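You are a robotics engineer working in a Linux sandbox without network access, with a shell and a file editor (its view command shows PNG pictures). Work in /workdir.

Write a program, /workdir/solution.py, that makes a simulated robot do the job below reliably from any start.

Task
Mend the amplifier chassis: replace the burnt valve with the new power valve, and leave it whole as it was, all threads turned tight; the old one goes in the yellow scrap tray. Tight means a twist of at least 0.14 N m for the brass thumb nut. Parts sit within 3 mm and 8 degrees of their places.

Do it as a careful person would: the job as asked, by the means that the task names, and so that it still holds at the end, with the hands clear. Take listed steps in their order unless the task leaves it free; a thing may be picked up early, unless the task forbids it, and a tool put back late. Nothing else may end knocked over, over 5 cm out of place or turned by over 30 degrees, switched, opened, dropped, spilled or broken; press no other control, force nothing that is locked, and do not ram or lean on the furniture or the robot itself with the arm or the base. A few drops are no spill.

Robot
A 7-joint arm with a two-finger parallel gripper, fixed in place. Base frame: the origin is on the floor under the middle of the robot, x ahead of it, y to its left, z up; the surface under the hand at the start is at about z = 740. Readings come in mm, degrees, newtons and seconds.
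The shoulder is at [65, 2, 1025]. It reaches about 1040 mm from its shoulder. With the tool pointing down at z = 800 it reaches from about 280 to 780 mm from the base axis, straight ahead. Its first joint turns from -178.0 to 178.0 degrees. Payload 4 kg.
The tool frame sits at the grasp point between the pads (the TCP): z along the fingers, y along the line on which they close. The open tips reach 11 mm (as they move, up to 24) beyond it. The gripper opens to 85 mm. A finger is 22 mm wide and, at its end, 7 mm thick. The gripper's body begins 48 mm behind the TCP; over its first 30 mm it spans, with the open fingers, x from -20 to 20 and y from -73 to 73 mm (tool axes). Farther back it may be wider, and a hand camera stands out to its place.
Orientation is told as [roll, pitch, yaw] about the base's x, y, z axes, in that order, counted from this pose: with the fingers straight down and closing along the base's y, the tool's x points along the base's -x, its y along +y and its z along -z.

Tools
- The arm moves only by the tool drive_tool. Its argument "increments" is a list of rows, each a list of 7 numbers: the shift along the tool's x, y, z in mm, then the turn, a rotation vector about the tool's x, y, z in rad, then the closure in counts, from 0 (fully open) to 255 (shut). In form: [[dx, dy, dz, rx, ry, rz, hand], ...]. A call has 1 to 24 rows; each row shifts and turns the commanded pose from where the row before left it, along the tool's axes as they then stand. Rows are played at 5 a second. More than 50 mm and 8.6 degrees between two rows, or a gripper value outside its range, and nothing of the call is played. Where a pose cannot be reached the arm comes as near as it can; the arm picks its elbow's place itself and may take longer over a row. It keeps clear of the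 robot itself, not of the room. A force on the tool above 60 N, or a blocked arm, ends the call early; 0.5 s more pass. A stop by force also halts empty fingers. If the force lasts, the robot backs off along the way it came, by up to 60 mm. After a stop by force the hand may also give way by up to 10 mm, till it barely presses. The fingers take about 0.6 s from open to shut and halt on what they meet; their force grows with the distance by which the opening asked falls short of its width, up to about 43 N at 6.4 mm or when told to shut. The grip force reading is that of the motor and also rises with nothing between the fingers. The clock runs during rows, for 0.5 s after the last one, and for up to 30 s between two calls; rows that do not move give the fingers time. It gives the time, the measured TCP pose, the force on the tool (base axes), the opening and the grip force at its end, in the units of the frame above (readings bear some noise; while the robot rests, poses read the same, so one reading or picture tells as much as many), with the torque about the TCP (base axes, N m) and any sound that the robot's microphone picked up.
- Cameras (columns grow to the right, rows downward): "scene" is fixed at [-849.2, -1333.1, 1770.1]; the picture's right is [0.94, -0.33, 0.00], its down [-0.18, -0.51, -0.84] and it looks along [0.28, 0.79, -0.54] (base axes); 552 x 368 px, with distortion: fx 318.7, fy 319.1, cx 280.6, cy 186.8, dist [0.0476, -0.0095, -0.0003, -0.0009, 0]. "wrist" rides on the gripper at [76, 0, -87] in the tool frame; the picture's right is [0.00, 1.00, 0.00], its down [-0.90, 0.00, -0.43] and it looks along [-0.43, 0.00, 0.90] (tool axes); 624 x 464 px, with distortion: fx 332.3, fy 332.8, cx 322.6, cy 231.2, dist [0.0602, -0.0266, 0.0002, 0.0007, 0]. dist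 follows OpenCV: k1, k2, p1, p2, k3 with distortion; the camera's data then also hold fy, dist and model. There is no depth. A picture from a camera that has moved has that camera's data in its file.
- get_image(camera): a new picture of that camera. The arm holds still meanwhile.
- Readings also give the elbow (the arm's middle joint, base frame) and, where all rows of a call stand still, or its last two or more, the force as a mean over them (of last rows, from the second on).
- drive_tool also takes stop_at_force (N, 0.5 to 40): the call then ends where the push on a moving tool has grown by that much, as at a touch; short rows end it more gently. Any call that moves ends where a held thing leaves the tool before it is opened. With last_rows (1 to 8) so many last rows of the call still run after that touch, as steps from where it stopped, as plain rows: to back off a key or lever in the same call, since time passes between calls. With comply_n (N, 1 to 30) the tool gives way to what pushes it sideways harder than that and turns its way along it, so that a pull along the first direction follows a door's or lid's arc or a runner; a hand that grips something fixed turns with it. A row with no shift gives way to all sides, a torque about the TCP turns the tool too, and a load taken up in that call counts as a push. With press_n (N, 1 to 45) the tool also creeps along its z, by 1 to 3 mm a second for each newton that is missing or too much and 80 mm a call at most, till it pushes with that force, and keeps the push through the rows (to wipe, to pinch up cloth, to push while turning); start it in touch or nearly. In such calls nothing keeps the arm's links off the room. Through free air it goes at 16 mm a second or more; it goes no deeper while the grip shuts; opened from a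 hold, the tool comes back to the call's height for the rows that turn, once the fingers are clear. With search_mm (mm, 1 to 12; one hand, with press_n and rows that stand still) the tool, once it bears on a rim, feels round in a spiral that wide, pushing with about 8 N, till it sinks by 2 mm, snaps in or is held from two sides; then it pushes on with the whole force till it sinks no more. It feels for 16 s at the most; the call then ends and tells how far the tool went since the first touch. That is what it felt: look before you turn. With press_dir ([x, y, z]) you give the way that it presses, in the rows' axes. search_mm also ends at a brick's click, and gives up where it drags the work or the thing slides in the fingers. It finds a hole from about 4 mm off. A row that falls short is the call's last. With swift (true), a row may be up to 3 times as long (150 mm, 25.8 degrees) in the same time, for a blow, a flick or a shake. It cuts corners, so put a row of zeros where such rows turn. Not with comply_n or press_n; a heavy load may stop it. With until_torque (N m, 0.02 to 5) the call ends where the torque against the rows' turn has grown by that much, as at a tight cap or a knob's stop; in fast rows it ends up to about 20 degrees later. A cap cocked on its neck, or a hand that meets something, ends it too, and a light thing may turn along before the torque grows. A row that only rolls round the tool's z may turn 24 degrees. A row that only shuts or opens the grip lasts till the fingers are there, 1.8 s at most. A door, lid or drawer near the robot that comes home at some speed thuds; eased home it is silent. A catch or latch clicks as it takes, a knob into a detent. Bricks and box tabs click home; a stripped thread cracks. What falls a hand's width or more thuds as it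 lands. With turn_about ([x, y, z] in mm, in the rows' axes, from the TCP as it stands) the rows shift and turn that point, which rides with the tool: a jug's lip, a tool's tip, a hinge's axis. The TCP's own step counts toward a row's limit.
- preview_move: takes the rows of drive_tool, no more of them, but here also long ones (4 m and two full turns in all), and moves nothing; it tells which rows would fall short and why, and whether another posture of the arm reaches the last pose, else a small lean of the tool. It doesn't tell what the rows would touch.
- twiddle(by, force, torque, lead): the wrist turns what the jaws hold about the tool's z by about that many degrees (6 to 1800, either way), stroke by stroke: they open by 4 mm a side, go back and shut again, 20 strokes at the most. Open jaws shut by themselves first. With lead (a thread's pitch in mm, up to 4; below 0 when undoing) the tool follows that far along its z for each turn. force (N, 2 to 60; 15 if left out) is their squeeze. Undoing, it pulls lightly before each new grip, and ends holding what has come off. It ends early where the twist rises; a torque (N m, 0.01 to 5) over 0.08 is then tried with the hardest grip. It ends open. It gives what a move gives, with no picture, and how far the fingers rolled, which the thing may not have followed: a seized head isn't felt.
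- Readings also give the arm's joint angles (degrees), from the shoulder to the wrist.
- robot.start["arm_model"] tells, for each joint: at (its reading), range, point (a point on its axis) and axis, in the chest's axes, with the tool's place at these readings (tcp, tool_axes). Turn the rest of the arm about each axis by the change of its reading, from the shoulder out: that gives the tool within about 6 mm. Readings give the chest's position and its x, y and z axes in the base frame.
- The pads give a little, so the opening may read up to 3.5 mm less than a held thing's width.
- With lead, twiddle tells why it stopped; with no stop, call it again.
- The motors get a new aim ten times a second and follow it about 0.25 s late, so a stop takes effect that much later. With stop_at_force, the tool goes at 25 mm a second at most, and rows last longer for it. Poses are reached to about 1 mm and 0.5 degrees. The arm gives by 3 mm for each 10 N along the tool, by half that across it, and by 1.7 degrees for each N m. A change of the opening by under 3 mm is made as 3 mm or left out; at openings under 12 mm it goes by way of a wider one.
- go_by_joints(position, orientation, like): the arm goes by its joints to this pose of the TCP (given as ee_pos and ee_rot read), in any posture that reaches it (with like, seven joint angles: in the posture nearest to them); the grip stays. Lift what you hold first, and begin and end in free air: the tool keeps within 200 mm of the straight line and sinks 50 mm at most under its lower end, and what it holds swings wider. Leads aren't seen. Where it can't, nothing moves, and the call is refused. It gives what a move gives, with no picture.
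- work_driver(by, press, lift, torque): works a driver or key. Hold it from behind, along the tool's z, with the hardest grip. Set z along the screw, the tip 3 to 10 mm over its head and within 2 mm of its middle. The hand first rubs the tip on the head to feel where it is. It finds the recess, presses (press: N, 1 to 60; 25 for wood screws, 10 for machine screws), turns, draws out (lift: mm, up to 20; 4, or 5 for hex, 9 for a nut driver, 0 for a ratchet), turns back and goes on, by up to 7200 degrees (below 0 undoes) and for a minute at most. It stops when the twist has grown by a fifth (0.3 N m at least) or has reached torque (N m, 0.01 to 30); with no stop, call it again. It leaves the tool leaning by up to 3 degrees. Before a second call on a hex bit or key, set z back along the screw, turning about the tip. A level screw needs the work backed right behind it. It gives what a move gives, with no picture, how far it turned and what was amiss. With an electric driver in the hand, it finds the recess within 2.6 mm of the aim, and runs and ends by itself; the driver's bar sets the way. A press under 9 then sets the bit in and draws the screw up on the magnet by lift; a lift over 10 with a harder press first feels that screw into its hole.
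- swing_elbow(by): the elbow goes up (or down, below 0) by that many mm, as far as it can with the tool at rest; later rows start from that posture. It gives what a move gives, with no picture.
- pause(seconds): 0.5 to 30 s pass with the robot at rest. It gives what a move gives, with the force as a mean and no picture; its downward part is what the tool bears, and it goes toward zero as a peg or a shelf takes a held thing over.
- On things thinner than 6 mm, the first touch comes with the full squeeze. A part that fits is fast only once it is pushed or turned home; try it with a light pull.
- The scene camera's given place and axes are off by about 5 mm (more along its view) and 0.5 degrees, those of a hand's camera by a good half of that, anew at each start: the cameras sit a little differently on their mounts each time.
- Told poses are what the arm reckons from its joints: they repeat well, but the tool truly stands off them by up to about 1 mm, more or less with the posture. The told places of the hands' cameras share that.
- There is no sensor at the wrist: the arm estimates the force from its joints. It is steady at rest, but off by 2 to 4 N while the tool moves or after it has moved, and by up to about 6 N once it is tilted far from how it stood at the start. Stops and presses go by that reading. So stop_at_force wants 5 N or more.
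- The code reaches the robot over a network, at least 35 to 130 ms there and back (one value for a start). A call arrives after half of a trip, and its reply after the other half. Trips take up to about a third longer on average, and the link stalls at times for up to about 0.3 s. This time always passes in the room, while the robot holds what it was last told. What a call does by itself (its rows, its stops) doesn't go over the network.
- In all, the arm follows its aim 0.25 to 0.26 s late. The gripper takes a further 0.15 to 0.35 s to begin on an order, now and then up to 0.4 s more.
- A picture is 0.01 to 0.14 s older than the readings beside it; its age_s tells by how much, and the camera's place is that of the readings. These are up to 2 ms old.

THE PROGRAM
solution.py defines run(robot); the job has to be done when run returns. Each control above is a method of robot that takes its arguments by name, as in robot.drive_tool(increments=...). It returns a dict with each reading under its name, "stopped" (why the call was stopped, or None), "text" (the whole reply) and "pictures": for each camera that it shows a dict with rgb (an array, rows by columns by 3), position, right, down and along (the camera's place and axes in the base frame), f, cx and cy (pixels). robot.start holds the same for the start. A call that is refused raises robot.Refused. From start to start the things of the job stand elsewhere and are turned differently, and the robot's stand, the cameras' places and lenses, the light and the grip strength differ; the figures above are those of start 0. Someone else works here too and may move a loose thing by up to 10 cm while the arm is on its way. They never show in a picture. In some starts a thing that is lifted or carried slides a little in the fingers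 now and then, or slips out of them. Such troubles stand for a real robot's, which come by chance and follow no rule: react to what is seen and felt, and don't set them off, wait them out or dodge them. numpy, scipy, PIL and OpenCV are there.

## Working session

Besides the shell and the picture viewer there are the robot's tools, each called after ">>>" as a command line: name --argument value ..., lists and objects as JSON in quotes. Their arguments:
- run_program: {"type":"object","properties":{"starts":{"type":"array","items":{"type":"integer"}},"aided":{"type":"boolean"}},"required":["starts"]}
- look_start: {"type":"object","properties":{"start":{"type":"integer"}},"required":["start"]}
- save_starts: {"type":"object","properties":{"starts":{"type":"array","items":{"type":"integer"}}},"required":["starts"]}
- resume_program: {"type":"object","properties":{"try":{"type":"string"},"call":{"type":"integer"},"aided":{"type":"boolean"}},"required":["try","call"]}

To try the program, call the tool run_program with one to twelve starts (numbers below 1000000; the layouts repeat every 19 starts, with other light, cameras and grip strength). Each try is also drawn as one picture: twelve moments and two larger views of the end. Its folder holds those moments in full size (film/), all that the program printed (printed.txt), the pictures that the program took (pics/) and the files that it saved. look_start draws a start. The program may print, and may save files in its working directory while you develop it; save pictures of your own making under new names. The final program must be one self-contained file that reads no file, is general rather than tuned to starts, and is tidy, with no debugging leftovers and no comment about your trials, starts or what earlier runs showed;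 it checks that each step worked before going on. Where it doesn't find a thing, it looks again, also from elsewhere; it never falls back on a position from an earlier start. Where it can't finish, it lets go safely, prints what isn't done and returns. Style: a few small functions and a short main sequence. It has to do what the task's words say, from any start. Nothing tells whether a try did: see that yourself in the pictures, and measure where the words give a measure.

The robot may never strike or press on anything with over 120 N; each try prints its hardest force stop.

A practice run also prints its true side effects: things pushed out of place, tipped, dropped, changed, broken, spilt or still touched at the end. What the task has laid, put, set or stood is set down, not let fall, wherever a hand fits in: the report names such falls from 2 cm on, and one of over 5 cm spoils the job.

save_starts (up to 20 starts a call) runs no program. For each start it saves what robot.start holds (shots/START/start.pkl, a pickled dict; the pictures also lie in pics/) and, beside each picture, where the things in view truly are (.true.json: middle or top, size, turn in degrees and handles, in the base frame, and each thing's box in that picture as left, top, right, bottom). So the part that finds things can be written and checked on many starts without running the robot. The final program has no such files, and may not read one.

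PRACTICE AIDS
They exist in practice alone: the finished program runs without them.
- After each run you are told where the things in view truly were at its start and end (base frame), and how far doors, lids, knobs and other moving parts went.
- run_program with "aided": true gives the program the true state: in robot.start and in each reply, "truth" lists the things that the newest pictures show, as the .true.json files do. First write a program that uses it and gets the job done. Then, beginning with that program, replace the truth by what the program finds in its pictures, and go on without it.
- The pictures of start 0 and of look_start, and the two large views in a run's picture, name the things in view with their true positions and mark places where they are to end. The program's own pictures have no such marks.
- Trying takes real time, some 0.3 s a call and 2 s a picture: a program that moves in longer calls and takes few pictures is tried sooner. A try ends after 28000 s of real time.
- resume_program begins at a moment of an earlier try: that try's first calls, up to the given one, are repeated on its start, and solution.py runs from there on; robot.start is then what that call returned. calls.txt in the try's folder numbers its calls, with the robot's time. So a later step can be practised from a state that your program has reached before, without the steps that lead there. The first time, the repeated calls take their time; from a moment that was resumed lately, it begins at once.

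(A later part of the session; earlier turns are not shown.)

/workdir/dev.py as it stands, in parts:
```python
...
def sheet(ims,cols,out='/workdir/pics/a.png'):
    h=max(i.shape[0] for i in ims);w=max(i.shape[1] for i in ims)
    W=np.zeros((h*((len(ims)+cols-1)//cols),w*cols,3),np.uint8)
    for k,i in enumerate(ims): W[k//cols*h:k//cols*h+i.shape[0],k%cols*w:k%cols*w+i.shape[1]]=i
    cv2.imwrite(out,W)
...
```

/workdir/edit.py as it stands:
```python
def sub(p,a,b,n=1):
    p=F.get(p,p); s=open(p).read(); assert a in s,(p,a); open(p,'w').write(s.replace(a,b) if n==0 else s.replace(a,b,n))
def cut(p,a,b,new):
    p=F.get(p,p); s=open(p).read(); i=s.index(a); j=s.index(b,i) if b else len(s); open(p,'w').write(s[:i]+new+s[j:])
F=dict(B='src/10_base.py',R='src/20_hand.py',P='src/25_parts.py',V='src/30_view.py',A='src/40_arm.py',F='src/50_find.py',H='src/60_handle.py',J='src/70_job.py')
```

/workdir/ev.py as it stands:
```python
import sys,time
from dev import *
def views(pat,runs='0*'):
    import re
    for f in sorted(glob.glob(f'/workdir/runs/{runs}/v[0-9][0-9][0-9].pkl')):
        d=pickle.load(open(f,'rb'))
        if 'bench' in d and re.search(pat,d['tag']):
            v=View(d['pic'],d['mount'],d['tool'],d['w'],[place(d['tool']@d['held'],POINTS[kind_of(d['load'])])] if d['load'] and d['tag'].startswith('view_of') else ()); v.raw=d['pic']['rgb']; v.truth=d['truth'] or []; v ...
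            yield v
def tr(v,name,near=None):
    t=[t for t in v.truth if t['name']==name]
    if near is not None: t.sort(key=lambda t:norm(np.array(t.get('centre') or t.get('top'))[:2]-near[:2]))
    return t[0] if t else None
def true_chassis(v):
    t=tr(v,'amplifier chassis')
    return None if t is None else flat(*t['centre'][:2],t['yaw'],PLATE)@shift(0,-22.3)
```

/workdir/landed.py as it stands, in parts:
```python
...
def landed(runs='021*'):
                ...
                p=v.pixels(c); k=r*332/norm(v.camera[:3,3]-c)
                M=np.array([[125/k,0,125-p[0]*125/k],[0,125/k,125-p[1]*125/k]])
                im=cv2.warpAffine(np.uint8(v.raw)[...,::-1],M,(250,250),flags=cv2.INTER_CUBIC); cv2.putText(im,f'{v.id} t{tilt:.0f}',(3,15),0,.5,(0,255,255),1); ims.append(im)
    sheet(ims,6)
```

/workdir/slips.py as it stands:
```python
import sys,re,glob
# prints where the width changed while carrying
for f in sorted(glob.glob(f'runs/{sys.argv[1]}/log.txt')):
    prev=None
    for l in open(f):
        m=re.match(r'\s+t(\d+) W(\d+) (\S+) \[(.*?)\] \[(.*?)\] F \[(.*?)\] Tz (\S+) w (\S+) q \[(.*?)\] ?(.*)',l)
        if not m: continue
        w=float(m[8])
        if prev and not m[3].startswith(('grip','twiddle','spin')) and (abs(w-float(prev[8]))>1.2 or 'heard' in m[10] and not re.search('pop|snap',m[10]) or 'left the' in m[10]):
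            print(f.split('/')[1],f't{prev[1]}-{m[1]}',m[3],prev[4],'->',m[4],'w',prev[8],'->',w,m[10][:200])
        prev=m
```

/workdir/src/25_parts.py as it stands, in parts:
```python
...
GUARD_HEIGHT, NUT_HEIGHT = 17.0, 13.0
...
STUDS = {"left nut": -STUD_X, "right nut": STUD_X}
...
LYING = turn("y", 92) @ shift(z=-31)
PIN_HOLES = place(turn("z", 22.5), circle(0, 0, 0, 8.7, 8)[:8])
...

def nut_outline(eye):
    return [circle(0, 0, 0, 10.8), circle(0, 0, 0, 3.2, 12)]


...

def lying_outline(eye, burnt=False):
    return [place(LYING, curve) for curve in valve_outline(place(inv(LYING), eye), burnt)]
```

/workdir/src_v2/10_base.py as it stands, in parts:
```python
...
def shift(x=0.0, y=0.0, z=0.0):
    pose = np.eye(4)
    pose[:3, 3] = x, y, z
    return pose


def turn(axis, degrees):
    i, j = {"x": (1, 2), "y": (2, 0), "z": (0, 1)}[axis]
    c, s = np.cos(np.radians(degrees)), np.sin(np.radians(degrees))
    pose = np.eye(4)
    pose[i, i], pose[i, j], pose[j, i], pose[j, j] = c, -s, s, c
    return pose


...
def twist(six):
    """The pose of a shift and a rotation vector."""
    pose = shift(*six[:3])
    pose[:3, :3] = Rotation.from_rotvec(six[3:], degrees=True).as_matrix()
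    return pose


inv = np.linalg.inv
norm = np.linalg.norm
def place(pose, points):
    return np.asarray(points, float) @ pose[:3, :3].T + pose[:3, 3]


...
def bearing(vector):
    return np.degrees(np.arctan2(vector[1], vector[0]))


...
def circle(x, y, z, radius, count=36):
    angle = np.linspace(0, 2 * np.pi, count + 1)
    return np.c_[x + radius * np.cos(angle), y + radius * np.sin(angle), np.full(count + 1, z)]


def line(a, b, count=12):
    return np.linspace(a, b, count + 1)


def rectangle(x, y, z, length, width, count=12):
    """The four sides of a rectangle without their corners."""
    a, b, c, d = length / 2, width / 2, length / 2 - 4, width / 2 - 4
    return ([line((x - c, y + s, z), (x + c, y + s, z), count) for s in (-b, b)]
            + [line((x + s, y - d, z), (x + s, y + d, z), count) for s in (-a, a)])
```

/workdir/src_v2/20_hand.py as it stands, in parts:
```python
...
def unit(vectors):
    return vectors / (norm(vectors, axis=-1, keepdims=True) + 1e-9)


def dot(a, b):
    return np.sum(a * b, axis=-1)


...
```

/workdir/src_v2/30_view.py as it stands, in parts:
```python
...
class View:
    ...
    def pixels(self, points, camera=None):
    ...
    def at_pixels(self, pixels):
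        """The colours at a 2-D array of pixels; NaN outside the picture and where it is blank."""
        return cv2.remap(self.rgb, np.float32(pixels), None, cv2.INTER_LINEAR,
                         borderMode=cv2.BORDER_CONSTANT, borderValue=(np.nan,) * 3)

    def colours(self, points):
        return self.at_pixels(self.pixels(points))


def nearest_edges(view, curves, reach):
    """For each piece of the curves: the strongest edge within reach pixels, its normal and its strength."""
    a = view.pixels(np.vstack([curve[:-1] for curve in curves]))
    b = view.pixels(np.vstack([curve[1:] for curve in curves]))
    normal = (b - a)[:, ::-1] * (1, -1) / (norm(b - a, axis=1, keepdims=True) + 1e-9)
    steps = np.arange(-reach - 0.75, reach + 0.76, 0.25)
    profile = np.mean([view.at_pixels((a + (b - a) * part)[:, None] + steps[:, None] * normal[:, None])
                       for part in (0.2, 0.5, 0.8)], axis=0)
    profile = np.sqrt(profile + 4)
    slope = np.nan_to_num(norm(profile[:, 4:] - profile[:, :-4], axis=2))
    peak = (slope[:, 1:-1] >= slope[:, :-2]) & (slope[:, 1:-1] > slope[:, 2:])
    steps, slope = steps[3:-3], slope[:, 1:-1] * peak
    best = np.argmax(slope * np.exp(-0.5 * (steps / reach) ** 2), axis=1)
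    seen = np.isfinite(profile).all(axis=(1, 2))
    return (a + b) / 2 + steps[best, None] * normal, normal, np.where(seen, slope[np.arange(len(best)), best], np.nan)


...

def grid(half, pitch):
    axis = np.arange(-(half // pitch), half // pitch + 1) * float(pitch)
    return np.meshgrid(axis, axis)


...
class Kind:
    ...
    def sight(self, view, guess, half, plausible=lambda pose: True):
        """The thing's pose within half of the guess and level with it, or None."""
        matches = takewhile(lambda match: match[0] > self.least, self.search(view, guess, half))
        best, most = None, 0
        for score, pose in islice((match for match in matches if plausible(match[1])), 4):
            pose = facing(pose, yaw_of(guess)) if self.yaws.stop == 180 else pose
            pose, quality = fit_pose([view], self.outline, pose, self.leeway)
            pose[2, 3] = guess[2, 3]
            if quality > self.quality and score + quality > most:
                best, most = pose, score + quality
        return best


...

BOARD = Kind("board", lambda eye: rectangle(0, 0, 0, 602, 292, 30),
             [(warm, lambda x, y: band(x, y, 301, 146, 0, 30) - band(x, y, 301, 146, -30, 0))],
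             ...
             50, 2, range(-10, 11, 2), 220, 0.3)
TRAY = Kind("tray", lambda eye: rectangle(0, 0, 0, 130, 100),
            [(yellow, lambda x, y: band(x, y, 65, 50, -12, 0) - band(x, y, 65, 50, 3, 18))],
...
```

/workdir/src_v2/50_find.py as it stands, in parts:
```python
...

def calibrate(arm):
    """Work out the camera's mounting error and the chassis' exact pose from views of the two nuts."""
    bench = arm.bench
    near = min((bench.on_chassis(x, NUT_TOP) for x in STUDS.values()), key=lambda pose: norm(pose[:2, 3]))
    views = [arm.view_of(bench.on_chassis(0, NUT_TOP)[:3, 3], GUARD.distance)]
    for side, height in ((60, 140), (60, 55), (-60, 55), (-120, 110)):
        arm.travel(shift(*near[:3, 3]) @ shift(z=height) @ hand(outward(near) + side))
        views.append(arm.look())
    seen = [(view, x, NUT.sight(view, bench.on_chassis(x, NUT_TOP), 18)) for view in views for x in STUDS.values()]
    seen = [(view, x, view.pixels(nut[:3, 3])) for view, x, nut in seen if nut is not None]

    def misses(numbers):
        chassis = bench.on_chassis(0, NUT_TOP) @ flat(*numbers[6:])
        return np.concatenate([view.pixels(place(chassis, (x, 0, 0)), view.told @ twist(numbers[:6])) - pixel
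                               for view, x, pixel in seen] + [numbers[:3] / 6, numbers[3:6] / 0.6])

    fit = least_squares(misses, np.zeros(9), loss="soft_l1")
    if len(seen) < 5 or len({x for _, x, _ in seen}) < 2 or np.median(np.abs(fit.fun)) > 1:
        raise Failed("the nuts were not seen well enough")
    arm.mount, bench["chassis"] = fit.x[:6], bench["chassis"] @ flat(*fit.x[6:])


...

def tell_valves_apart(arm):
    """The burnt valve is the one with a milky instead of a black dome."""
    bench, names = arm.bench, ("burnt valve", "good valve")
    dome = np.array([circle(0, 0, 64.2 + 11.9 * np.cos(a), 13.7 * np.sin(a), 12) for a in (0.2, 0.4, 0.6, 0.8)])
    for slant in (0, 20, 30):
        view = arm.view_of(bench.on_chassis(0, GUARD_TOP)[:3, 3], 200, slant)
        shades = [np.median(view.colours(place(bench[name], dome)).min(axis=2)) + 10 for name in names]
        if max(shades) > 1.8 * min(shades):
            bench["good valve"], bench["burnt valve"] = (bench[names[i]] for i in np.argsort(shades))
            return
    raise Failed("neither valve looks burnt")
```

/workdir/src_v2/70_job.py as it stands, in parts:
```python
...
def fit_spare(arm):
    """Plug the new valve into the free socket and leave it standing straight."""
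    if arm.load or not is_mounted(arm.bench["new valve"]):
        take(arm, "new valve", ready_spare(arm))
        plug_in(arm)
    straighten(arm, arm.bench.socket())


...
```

```bash
cd /workdir && python3 slips.py '0[12]*' 2>&1 | grep -v "^021" | cut -c1-260; cat src_v2/../e_held.py | head -50; ls *.py
```

```text
016_start0 t1315-1317 roll 366.7, -135.9, 917.7 -> 367.8, -136.6, 919.3 w 20.0 -> 31.2 
016_start0 t1317-1323 roll 367.8, -136.6, 919.3 -> 366.8, -137.5, 920.0 w 31.2 -> 21.6 
016_start0 t1332-1337 roll 369.0, -135.8, 921.9 -> 368.0, -137.6, 923.1 w 31.2 -> 22.0 
016_start0 t1346-1351 roll 368.8, -134.2, 923.3 -> 368.0, -137.6, 924.0 w 30.8 -> 20.4 
016_start0 t1360-1365 roll 368.8, -133.8, 923.9 -> 367.9, -137.3, 924.8 w 31.2 -> 21.6 
016_start0 t1374-1379 roll 368.0, -133.7, 924.5 -> 367.7, -137.1, 925.4 w 31.2 -> 22.0 
016_start0 t1388-1393 roll 368.9, -132.7, 926.2 -> 367.9, -137.4, 927.3 w 30.8 -> 20.4 
016_start0 t1401-1406 roll 369.0, -133.4, 926.0 -> 367.6, -136.5, 926.6 w 31.2 -> 21.6 
016_start0 t1415-1420 roll 368.7, -133.8, 926.9 -> 368.0, -136.2, 926.9 w 31.6 -> 22.0 
016_start0 t1428-1434 roll 368.6, -133.8, 926.0 -> 368.2, -136.8, 927.8 w 30.8 -> 20.4 
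016_start0 t1442-1447 roll 367.6, -133.8, 927.7 -> 367.2, -135.9, 928.4 w 31.2 -> 21.6 
017_start8 t741-742 move<settle<tighten 442.2, 370.2, 917.9 -> 445.3, 368.1, 917.7 w 0.0 -> 30.8 
017_start8 t746-747 move<settle<tighten 443.5, 369.6, 917.3 -> 445.0, 366.9, 917.8 w 0.0 -> 31.2 
017_start8 t750-752 move<settle<tighten 443.0, 368.9, 917.3 -> 444.5, 367.5, 918.4 w 0.0 -> 31.6 
017_start8 t755-756 move<settle<tighten 442.4, 368.5, 918.1 -> 443.2, 369.5, 918.7 w 0.0 -> 31.6 
017_start8 t760-761 move<settle<tighten 442.5, 370.7, 917.4 -> 443.2, 369.6, 919.1 w 0.0 -> 31.6 
017_start8 t765-766 move<settle<tighten 442.8, 371.0, 918.0 -> 442.7, 369.8, 918.7 w 0.0 -> 31.6 
017_start8 t769-771 move<settle<tighten 442.2, 370.4, 918.2 -> 442.8, 370.4, 917.8 w 0.0 -> 31.6 
017_start8 t823-825 move<draw_back<tighten 420.9, 371.6, 917.8 -> 420.6, 371.6, 972.8 w 31.2 -> 33.9 
020_start116 t288-301 move<travel<hover 239.1, -290.9, 956.2 -> 120.7, -375.0, 959.4 w 21.6 -> 0.0 heard: thud | stopped in row 7: the held thing left the tool; the commanded pose is now the measured one
020_start121 t541-545 move<travel<hover 252.6, -518.8, 1028.7 -> 322.5, -441.0, 964.9 w 21.6 -> 20.4 
020_start124 t772-774 move<travel<hover 399.5, 311.8, 959.0 -> 459.2, 248.3, 958.4 w 46.0 -> 35.6 heard: thud | stopped in row 3: the held thing left the tool; the commanded pose is now the measured one
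020_start124 t774-775 by_joints<swing<travel 459.2, 248.3, 958.4 -> 549.7, 150.7, 957.8 w 35.6 -> 0.0 
020_start125 t741-743 move<go_up<travel 323.7, 472.0, 800.9 -> 323.5, 471.4, 935.5 w 46.1 -> 24.1 stopped in row 5: the held thing left the tool; the commanded pose is now the measured one
020_start125 t743-744 by_joints<<genexpr><swing 323.5, 471.4, 935.5 -> 329.9, 477.7, 1067.5 w 24.1 -> 0.0 
020_start128 t194-196 move<travel<hover 560.6, -409.4, 1014.8 -> 560.9, -408.9, 874.8 w 26.8 -> 25.2 
020_start128 t204-213 press<lower<stand_in_block 559.9, -398.3, 871.2 -> 562.7, -394.1, 878.9 w 25.2 -> 0.0 the tool went since the first touch: [2.5, 4.1, 8.0] | stopped in row 8: the held thing left the tool; the commanded pose is now the measured one
from ev import *
import sys
pat=sys.argv[2] if len(sys.argv)>2 else 'valve'
for v in views('^check_load',sys.argv[1]):
    d=v.d; name=d['load']
    if pat not in name: continue
    g=d['tool']@d['held']; k=kind_of(name)
    outline={'guard':guard_outline,'nut':nut_outline,'valve':partial(valve_outline,burnt=name=='burnt valve')}[k]
    lee={'guard':(3, 1, 2, 1, 1, 1),'nut':(.7,.7,4,0,0,0),'valve':(2, 2, 3, 1.5, 1.5, 0)}[k]
    mid={'guard':-8.5,'nut':-6.5,'valve':31}[k]
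    ts=[t for t in v.truth if k in t['name'] and 'centre' in t and (k!='valve' or 'guard' not in t['name'])]
    t=min(ts,key=lambda t:norm(np.array(t['centre'])-place(g,(0,0,mid))))
    out=[]
    t0=time.time()
    for s in (0,6,12,18,24):
        def curves(n,view,gg=raised(g,-s),ax=np.diag(lee)[np.flatnonzero(lee)]):
            p=gg@twist(n@ax); return [place(p,c) for c in outline(place(inv(p),view.camera[:3,3]))]
        n,q=fit_edges([v],curves,np.zeros(np.count_nonzero(lee))); p=raised(g,-s)@twist(n@np.diag(lee)[np.flatnonzero(lee)])
        out.append('%.2f/%.1f'%(q,norm(place(p,(0,0,mid))-t['centre'])))
    print(v.id[9:],d['tag'].split('<')[1][:8],name[:5],'off',np.array(t['centre'])-place(g,(0,0,mid)),'w',d['w'],' '.join(out),'%.1fs'%(time.time()-t0))
dev.py
dev_drop.py
dev_plug.py
devtail.py
dump.py
e_chassis.py
e_held.py
e_misc.py
e_nut.py
ed1.py
edit.py
ev.py
geo.py
kin.py
landed.py
lg.py
lib.py
mkstate.py
mock.py
mock2.py
mont.py
moved.py
prof.py
slips.py
solution.py
t1.py
t10.py
t11.py
t12.py
t13.py
t14.py
t15.py
t16.py
t17.py
t18.py
t19.py
t2.py
t20.py
t21.py
t22.py
t23.py
t24.py
t25.py
t26.py
t27.py
t28.py
t29.py
t3.py
t30.py
t31.py
t32.py
t33.py
t34.py
t35.py
t36.py
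t37.py
t38.py
t4.py
t5.py
t6.py
t7.py
t8.py
t9.py
truths.py
vm.py
vw.py
x1.py
x2.py
x3.py
x4.py
x5.py
x6.py
```

```bash
cd /workdir && ls runs/021_start133 | grep -v pkl; python3 landed.py nut 'tilt>5' 30
```

```text
calls.txt
film
film.png
log.txt
pics
printed.txt
solution.py
```

View /workdir/pics/a.png

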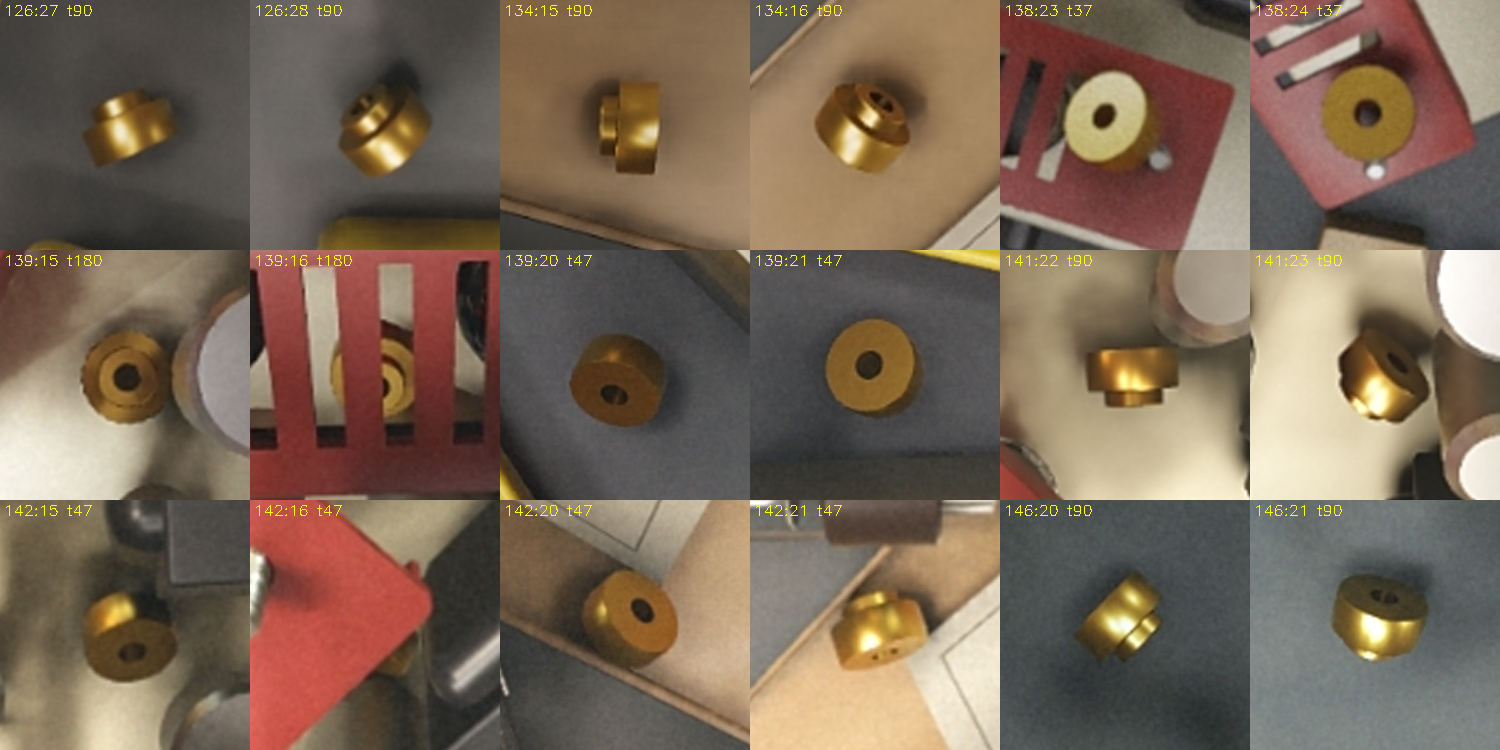

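```bash
cd /workdir && sed -i 's/125\/k/S\/k/g; s/125-p\[0\]\*/S-p[0]*/; s/125-p\[1\]\*/S-p[1]*/; s/(250,250)/(2*S,2*S)/; s/sheet(ims,6)/sheet(ims,750\/\/S)/; s/^    ims=\[\]/    ims=[]; S=int(sys.argv[4]) if len(sys.argv)>4 else 125/' landed.py && python3 landed.py guard 'tilt>5' 100 187
```

```text
(no output)
```

View /workdir/pics/a.png

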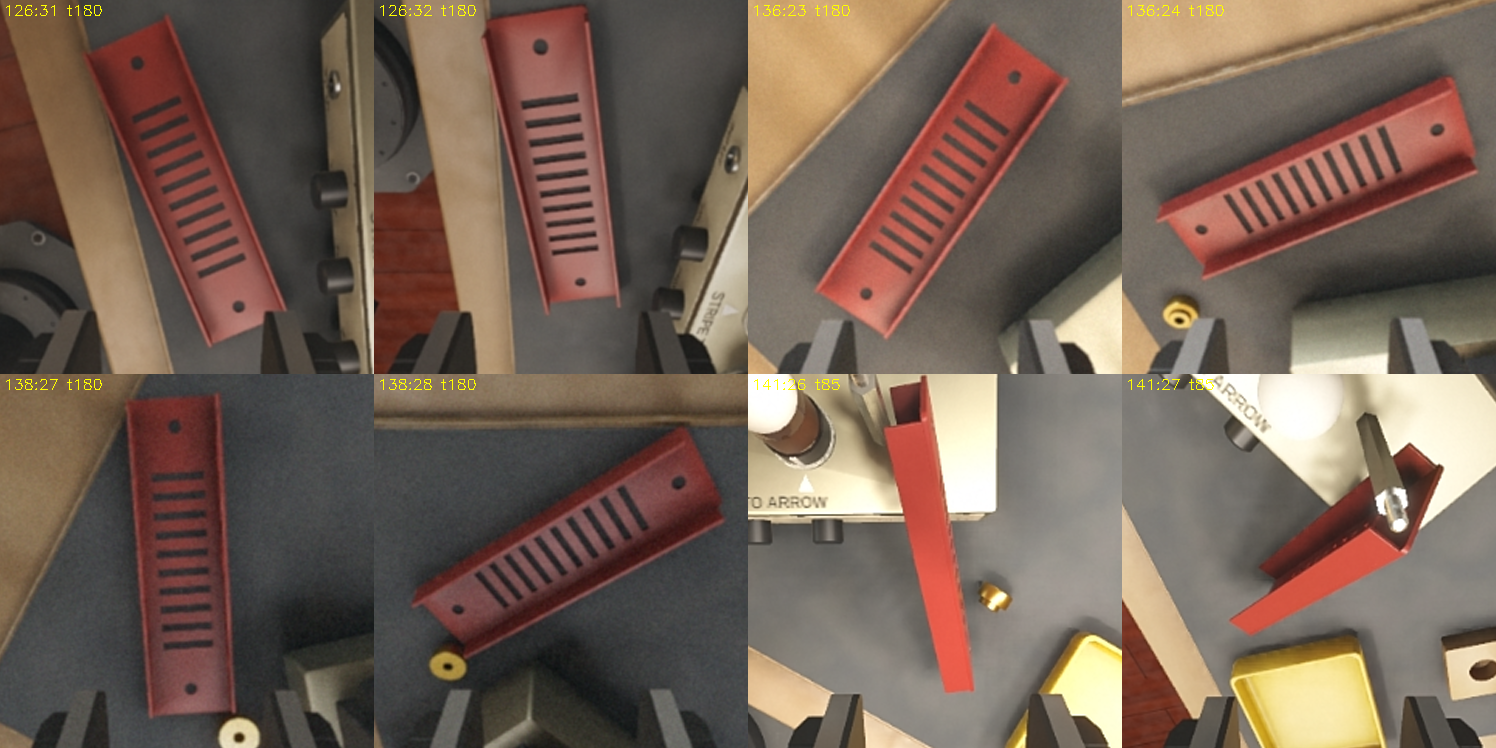

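```bash
cd /workdir && rm -rf src_v3 && cp -r src src_v3 && cat > ed2.py <<'EOF'
from edit import *
cut('V','def nearest_edges','def grid(','''def nearest_edges(view, outline, reach):
    """For each piece of an outline: its normal, how far along it the strongest near edge lies, and its strength."""
    a, b = view.pixels(outline).transpose(1, 0, 2)
    normal = unit((b - a)[:, ::-1] * (1, -1))
    steps = np.arange(-reach - 0.75, reach + 0.76, 0.25)
    profile = np.mean([view.at_pixels((a + (b - a) * part)[:, None] + steps[:, None] * normal[:, None])
                       for part in (0.2, 0.5, 0.8)], axis=0)
    profile = np.sqrt(profile + 4)
    slope = np.nan_to_num(norm(profile[:, 4:] - profile[:, :-4], axis=2))
    peak = (slope[:, 1:-1] >= slope[:, :-2]) & (slope[:, 1:-1] > slope[:, 2:])
    steps, slope = steps[3:-3], slope[:, 1:-1] * peak
    best = np.argmax(slope * np.exp(-0.5 * (steps / reach) ** 2), axis=1)
    seen = np.isfinite(profile).all(axis=(1, 2))
    return normal, steps[best], np.where(seen, slope[np.arange(len(best)), best], np.nan)


def edge_pulls(view, outline, poses, reach):
    """For each piece of the outline at the first pose: the way to its edge, its weight, and its way at the others."""
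    shape = outline(place(inv(poses[0]), view.camera[:3, 3]))
    normal, miss, strength = nearest_edges(view, place(poses[0], shape), reach)
    across = np.array([dot(view.pixels(place(pose, shape.mean(axis=1))), normal) for pose in poses])
    return np.c_[miss, strength, (across[1:] - across[0]).T]


def fit_edges(views, outline, guess, axes, numbers):
    """Shift and turn a pose along the axes till its outline lies on edges; also gives the share of it that does."""
    count = len(axes)
    for reach in (12, 8, 5, 5, 3, 2, 1.5)[numbers.any() * 2:]:
        poses = [guess @ twist((numbers + nudge) @ axes) for nudge in (np.zeros(count), *(np.eye(count) / 10))]
        pulls = np.nan_to_num(np.vstack([edge_pulls(view, outline, poses, reach) for view in views]))
        miss, trust, slope, step = pulls[:, 0], np.clip(pulls[:, 1] / 0.8, 0, 1), pulls[:, 2:] * 10, np.zeros(count)
        for _ in range(6):
            weighted = slope.T * trust / (1 + trust * (2 * (slope @ step - miss) / reach) ** 2) ** 1.4
            step = np.linalg.solve(weighted @ slope + np.eye(count), weighted @ miss - numbers)
        numbers = numbers + step
    pose = guess @ twist(numbers @ axes)
    strength = np.concatenate([edge_pulls(view, outline, [pose], 1)[:, 1] for view in views])
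    return pose, np.sum(strength > 0.25) / max(np.isfinite(strength).sum(), 0.4 * len(strength))


def fit_pose(views, outline, guesses, leeway):
    """The best fit near any of the guesses, within a leeway of shifts and turns (0: fixed), and its match."""
    axes = np.diag(leeway)[np.flatnonzero(leeway)]
    best, most = guesses[0], 0
    for start in [np.zeros(len(axes)), *(0.6 * np.eye(len(axes))), *(-0.6 * np.eye(len(axes)))]:
        for guess in guesses:
            pose, quality = fit_edges(views, outline, guess, axes, start)
            if quality > most + 0.03:
                best, most = pose, quality
        if most > 0.85:
            break
    return best, most


''')
sub('V','fit_pose([view], self.outline, pose, self.leeway)','fit_pose([view], self.outline, [pose], self.leeway)')
sub('V','lambda eye: rectangle(0, 0, 0, 602, 292, 30)','lambda eye: pieces(*rectangle(0, 0, 0, 602, 292, 30))')
sub('V','lambda eye: rectangle(0, 0, 0, 130, 100)','lambda eye: pieces(*rectangle(0, 0, 0, 130, 100))')
cut('P','def nut_outline','def lying_outline','''def pieces(*curves):
    """An outline: the curves cut into straight pieces [piece, end, axis]."""
    return np.vstack([np.stack([curve[:-1], curve[1:]], axis=1) for curve in curves])


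def unhidden(outline, eye, inside):
    """The pieces of an outline that the eye sees past the body for which inside(x, y, z) holds."""
    middles = outline.mean(axis=1)
    rays = middles + unit(eye - middles) * np.arange(1.0, 40.0)[:, None, None]
    return outline[~inside(*rays.T).any(axis=1)]


def flanks(eye, radius, low, high, count=6):
    """The two lines that bound an upright cylinder for the eye."""
    angle = np.degrees(np.arccos(radius / max(norm(eye[:2]), 1.05 * radius)))
    return [place(turn("z", bearing(eye) + side), line((radius, 0, low), (radius, 0, high), count))
            for side in (-angle, angle)]


def nut_outline(eye):
    """Head, collar and bore."""
    outline = pieces(circle(0, 0, 0, 10.8), circle(0, 0, -9, 10.8), circle(0, 0, -NUT_HEIGHT, 6.5, 20),
                     circle(0, 0, 0, 3.2, 12), circle(0, 0, -NUT_HEIGHT, 3.2, 12),
                     *flanks(eye, 10.8, -8.5, -0.5, 4), *flanks(eye, 6.5, -12.5, -9.5, 2))
    return unhidden(outline, eye, lambda x, y, z: (np.hypot(x, y) < np.where(z > -8.9, 10.6, 6.3))
                    & (np.abs(z + NUT_HEIGHT / 2) < 6.4))


def guard_outline(eye):
    """A channel of thin sheet with slots and two holes in its face."""
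    face = 0 if eye[2] > 0 else -1.6
    slots = [line((x + side, -12, face), (x + side, 12, face), 2) for x in range(-45, 46, 10) for side in (-2.3, 2.3)]
    ends = [line((x, -19, face), (x, 19, face), 8) for x in (-83.7, 83.7)]
    walls = [place(shift(y=y) @ turn("x", 90), side) for y in (-22.7, 22.7) for side in rectangle(0, -8.5, 0, 167.5, 17)]
    outline = pieces(*slots, *ends, *walls, *[circle(x, 0, face, 3.4, 10) for x in STUDS.values()])
    return unhidden(outline, eye, lambda x, y, z: (np.abs(x) < 83.5) & (np.abs(y) < 22.5) & (np.abs(z + 8.5) < 8.4)
                    & ((z > -1.5) | (np.abs(y) > 21)))


def socket_outline(eye):
    return pieces(circle(0, 0, 0, 3.9, 16), *[circle(x, y, 0, 1.35, 6) for x, y, _ in PIN_HOLES])


def chassis_outline(eye):
    """The edges of the plate that the transformers don't hide, and the tops of the two cans."""
    return pieces(line((-126, -40, 0), (126, -40, 0), 30), line((-40, 100, 0), (50, 100, 0), 8),
                  *[line((x, -36, 0), (x, 45, 0), 14) for x in (-130, 130)],
                  circle(-14, 72, 58, 15.4, 20), circle(30, 72, 52, 9.4, 12))


def block_outline(eye):
    return pieces(*rectangle(0, 0, 0, 52, 52, 8), circle(0, 0, 0, 10.6, 24))


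def valve_outline(eye, burnt=False):
    """Base, dome and mica discs of a valve; a burnt one shows its glass instead of the discs."""
    far = norm(eye[:2])
    angle = np.linspace(-1, 1, 13)[:, None]

    def arc(radius, z, span):
        return radius * (np.cos(angle * span) * (1, 0, 0) + np.sin(angle * span) * (0, 1, 0)) + (0, 0, z)

    sight = np.array([far, 0, (eye[2] - 64.2) * 13.7 / 11.9])
    toward, near = unit(sight), 13.7 / norm(sight)
    rim = np.cos(angle * 1.57) * (-toward[2], 0, toward[0]) + np.sin(angle * 1.57) * (0, 1, 0)
    dome = (near * toward + np.sqrt(1 - near ** 2) * rim) * (13.7, 13.7, 11.9) + (0, 0, 64.2)
    glass = flanks((far, 0), 13.8, 26, 58) if burnt else [arc(12.3, 28.5, 0.8), arc(12.3, 58, 0.8)]
    outline = pieces(*flanks((far, 0), 15.3, 2, 19), arc(15.3, 0.1, 1.3), arc(15.3, 20.3, 1.3), *glass, dome)
    return place(turn("z", bearing(eye)), outline)


''')
cut('P','def lying_outline',None,'''def lying_outline(eye, burnt=False):
    return place(LYING, valve_outline(place(inv(LYING), eye), burnt))
''')
EOF
python3 ed2.py && cat > e_fit.py <<'EOF'
from landed import *
import time
RESTS=[turn('y',0)]+[turn('z',y)@turn('y',t) for t in (47,90) for y in range(0,360,30)]+[turn('y',180)]
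for name,c,tilt,yaw,vs in landed():
    if 'nut' not in name or len(vs)<3: continue
    t0=time.time(); out=[]
    ax=np.diag((4,4,4,10,10,0))[:5]
    for r in RESTS:
        g=shift(*(c+(1.5,-1,3)))@r@shift(z=6.5)
        p,q=fit_edges(vs[1:],nut_outline,g,ax,np.zeros(5))
        out.append((q,np.degrees(np.arccos(p[2,2])),place(p,(0,0,-6.5))-c,p))
    out.sort(key=lambda o:-o[0]); b=out[0]
    other=[o for o in out if np.degrees(np.arccos(np.clip(o[3][:3,2]@b[3][:3,2],-1,1)))>20][0]
    print(vs[1].id,'z%.0f'%c[2],'tilt',tilt,'best q%.2f t%.0f'%b[:2],b[2].round(1),' next q%.2f t%.0f'%other[:2],'%.1fs'%(time.time()-t0))
EOF
python3 e_fit.py
```

```text
126:17 z900 tilt 0.0 best q0.96 t3 [ 1.1  0.1 -0.7]  next q0.67 t178 1.1s
126:22 z756 tilt 0.0 best q0.99 t3 [ 0.4  0.6 -0.1]  next q0.68 t177 1.1s
126:27 z760 tilt 90.0 best q0.56 t44 [ 1.8 -0.5 -3.3]  next q0.52 t76 1.1s
133:13 z812 tilt 0.0 best q0.72 t3 [ 0.5  1.1 -1.2]  next q0.60 t52 1.2s
133:18 z756 tilt 0.0 best q0.97 t3 [0.6 1.4 0.2]  next q0.66 t177 1.1s
134:15 z750 tilt 90.0 best q0.87 t88 [ 1.4 -1.4 -1.4]  next q0.79 t89 1.1s
134:20 z900 tilt 0.0 best q0.93 t0 [ 1.1  0.4 -1.7]  next q0.65 t177 1.0s
135:13 z868 tilt 0.0 best q0.91 t4 [0.1 1.6 0.9]  next q0.54 t45 0.8s
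136:17 z756 tilt 0.0 best q0.96 t4 [-0.5 -0.4  0.6]  next q0.66 t177 1.1s
137:13 z756 tilt 0.0 best q0.97 t3 [-1.5 -0.4  0.3]  next q0.65 t178 0.9s
137:18 z756 tilt 0.0 best q0.96 t3 [-0.7 -0.6 -0. ]  next q0.63 t179 1.1s
137:24 z756 tilt 0.0 best q0.97 t3 [-0.8 -0.9  0.5]  next q0.63 t178 0.7s
137:29 z812 tilt 0.0 best q0.96 t3 [-1.3 -0.7 -0.3]  next q0.67 t177 0.6s
138:17 z756 tilt 0.0 best q0.94 t4 [-1.2  0.4  0.9]  next q0.62 t178 0.6s
138:23 z903 tilt 37.0 best q0.91 t35 [-1.4  1.1 -2.1]  next q0.58 t39 0.6s
139:15 z812 tilt 180.0 best q0.70 t4 [ 0.9  0.4 -3.8]  next q0.60 t87 0.9s
139:20 z759 tilt 47.0 best q0.95 t48 [ 0.1 -0.8 -0.4]  next q0.67 t132 1.1s
141:17 z756 tilt 0.0 best q0.98 t2 [1.8 0.1 0.3]  next q0.65 t178 1.0s
141:22 z816 tilt 90.0 best q0.96 t90 [ 1.9  0.3 -0.3]  next q0.64 t50 0.6s
142:15 z815 tilt 47.0 best q0.59 t50 [ 1.4 -0.4  1.2]  next q0.53 t67 0.7s
142:20 z749 tilt 47.0 best q0.92 t48 [0.1 0.3 1.1]  next q0.63 t6 0.7s
144:15 z756 tilt 0.0 best q0.96 t3 [ 0.6 -2.8  1.2]  next q0.66 t179 0.7s
144:24 z756 tilt 0.0 best q0.99 t3 [-0.5 -2.4  0.5]  next q0.68 t178 1.0s
144:29 z906 tilt 0.0 best q0.97 t3 [ 1.1 -2.4 -0.2]  next q0.67 t178 0.7s
146:15 z900 tilt 0.0 best q0.81 t6 [0.7 0.  0. ]  next q0.55 t178 0.7s
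146:20 z760 tilt 90.0 best q0.98 t90 [ 0.6  0.4 -1. ]  next q0.55 t96 0.7s
```

```bash
cd /workdir && cat > t40.py <<'EOF'
from ev import *
ims=[]
for v in list(views('tell_valves','020_start118'))[:1]+list(views('tell_valves','020_start123'))[:1]+list(views('calibrate','020_start123'))[:1]:
    ch=v.d['bench']['chassis']
    for z in (61,):
        x,y=np.meshgrid(np.arange(-140,140,.4),np.arange(120,-70,-.4))
        v.rgb=v.raw.astype(np.float32)
        im=np.uint8(np.nan_to_num(v.colours(place(ch,np.dstack([x,y,0*x+z])))))[...,::-1].copy()
        for gx in range(-120,121,20): cv2.line(im,(int((gx+140)/.4),0),(int((gx+140)/.4),8),(0,255,0)); cv2.putText(im,str(gx),(int((gx+140)/.4)-10,20),0,.35,(0,255,0))
        for gy in range(-60,121,20): cv2.line(im,(0,int((120-gy)/.4)),(8,int((120-gy)/.4)),(0,255,0)); cv2.putText(im,str(gy),(10,int((120-gy)/.4)+4),0,.35,(0,255,0))
        ims.append(im)
v=list(views('straighten','020_start118'))[0]; ims.append(np.uint8(v.raw)[...,::-1])
sheet(ims,2)
EOF
python3 t40.py
```

```text
(no output)
```

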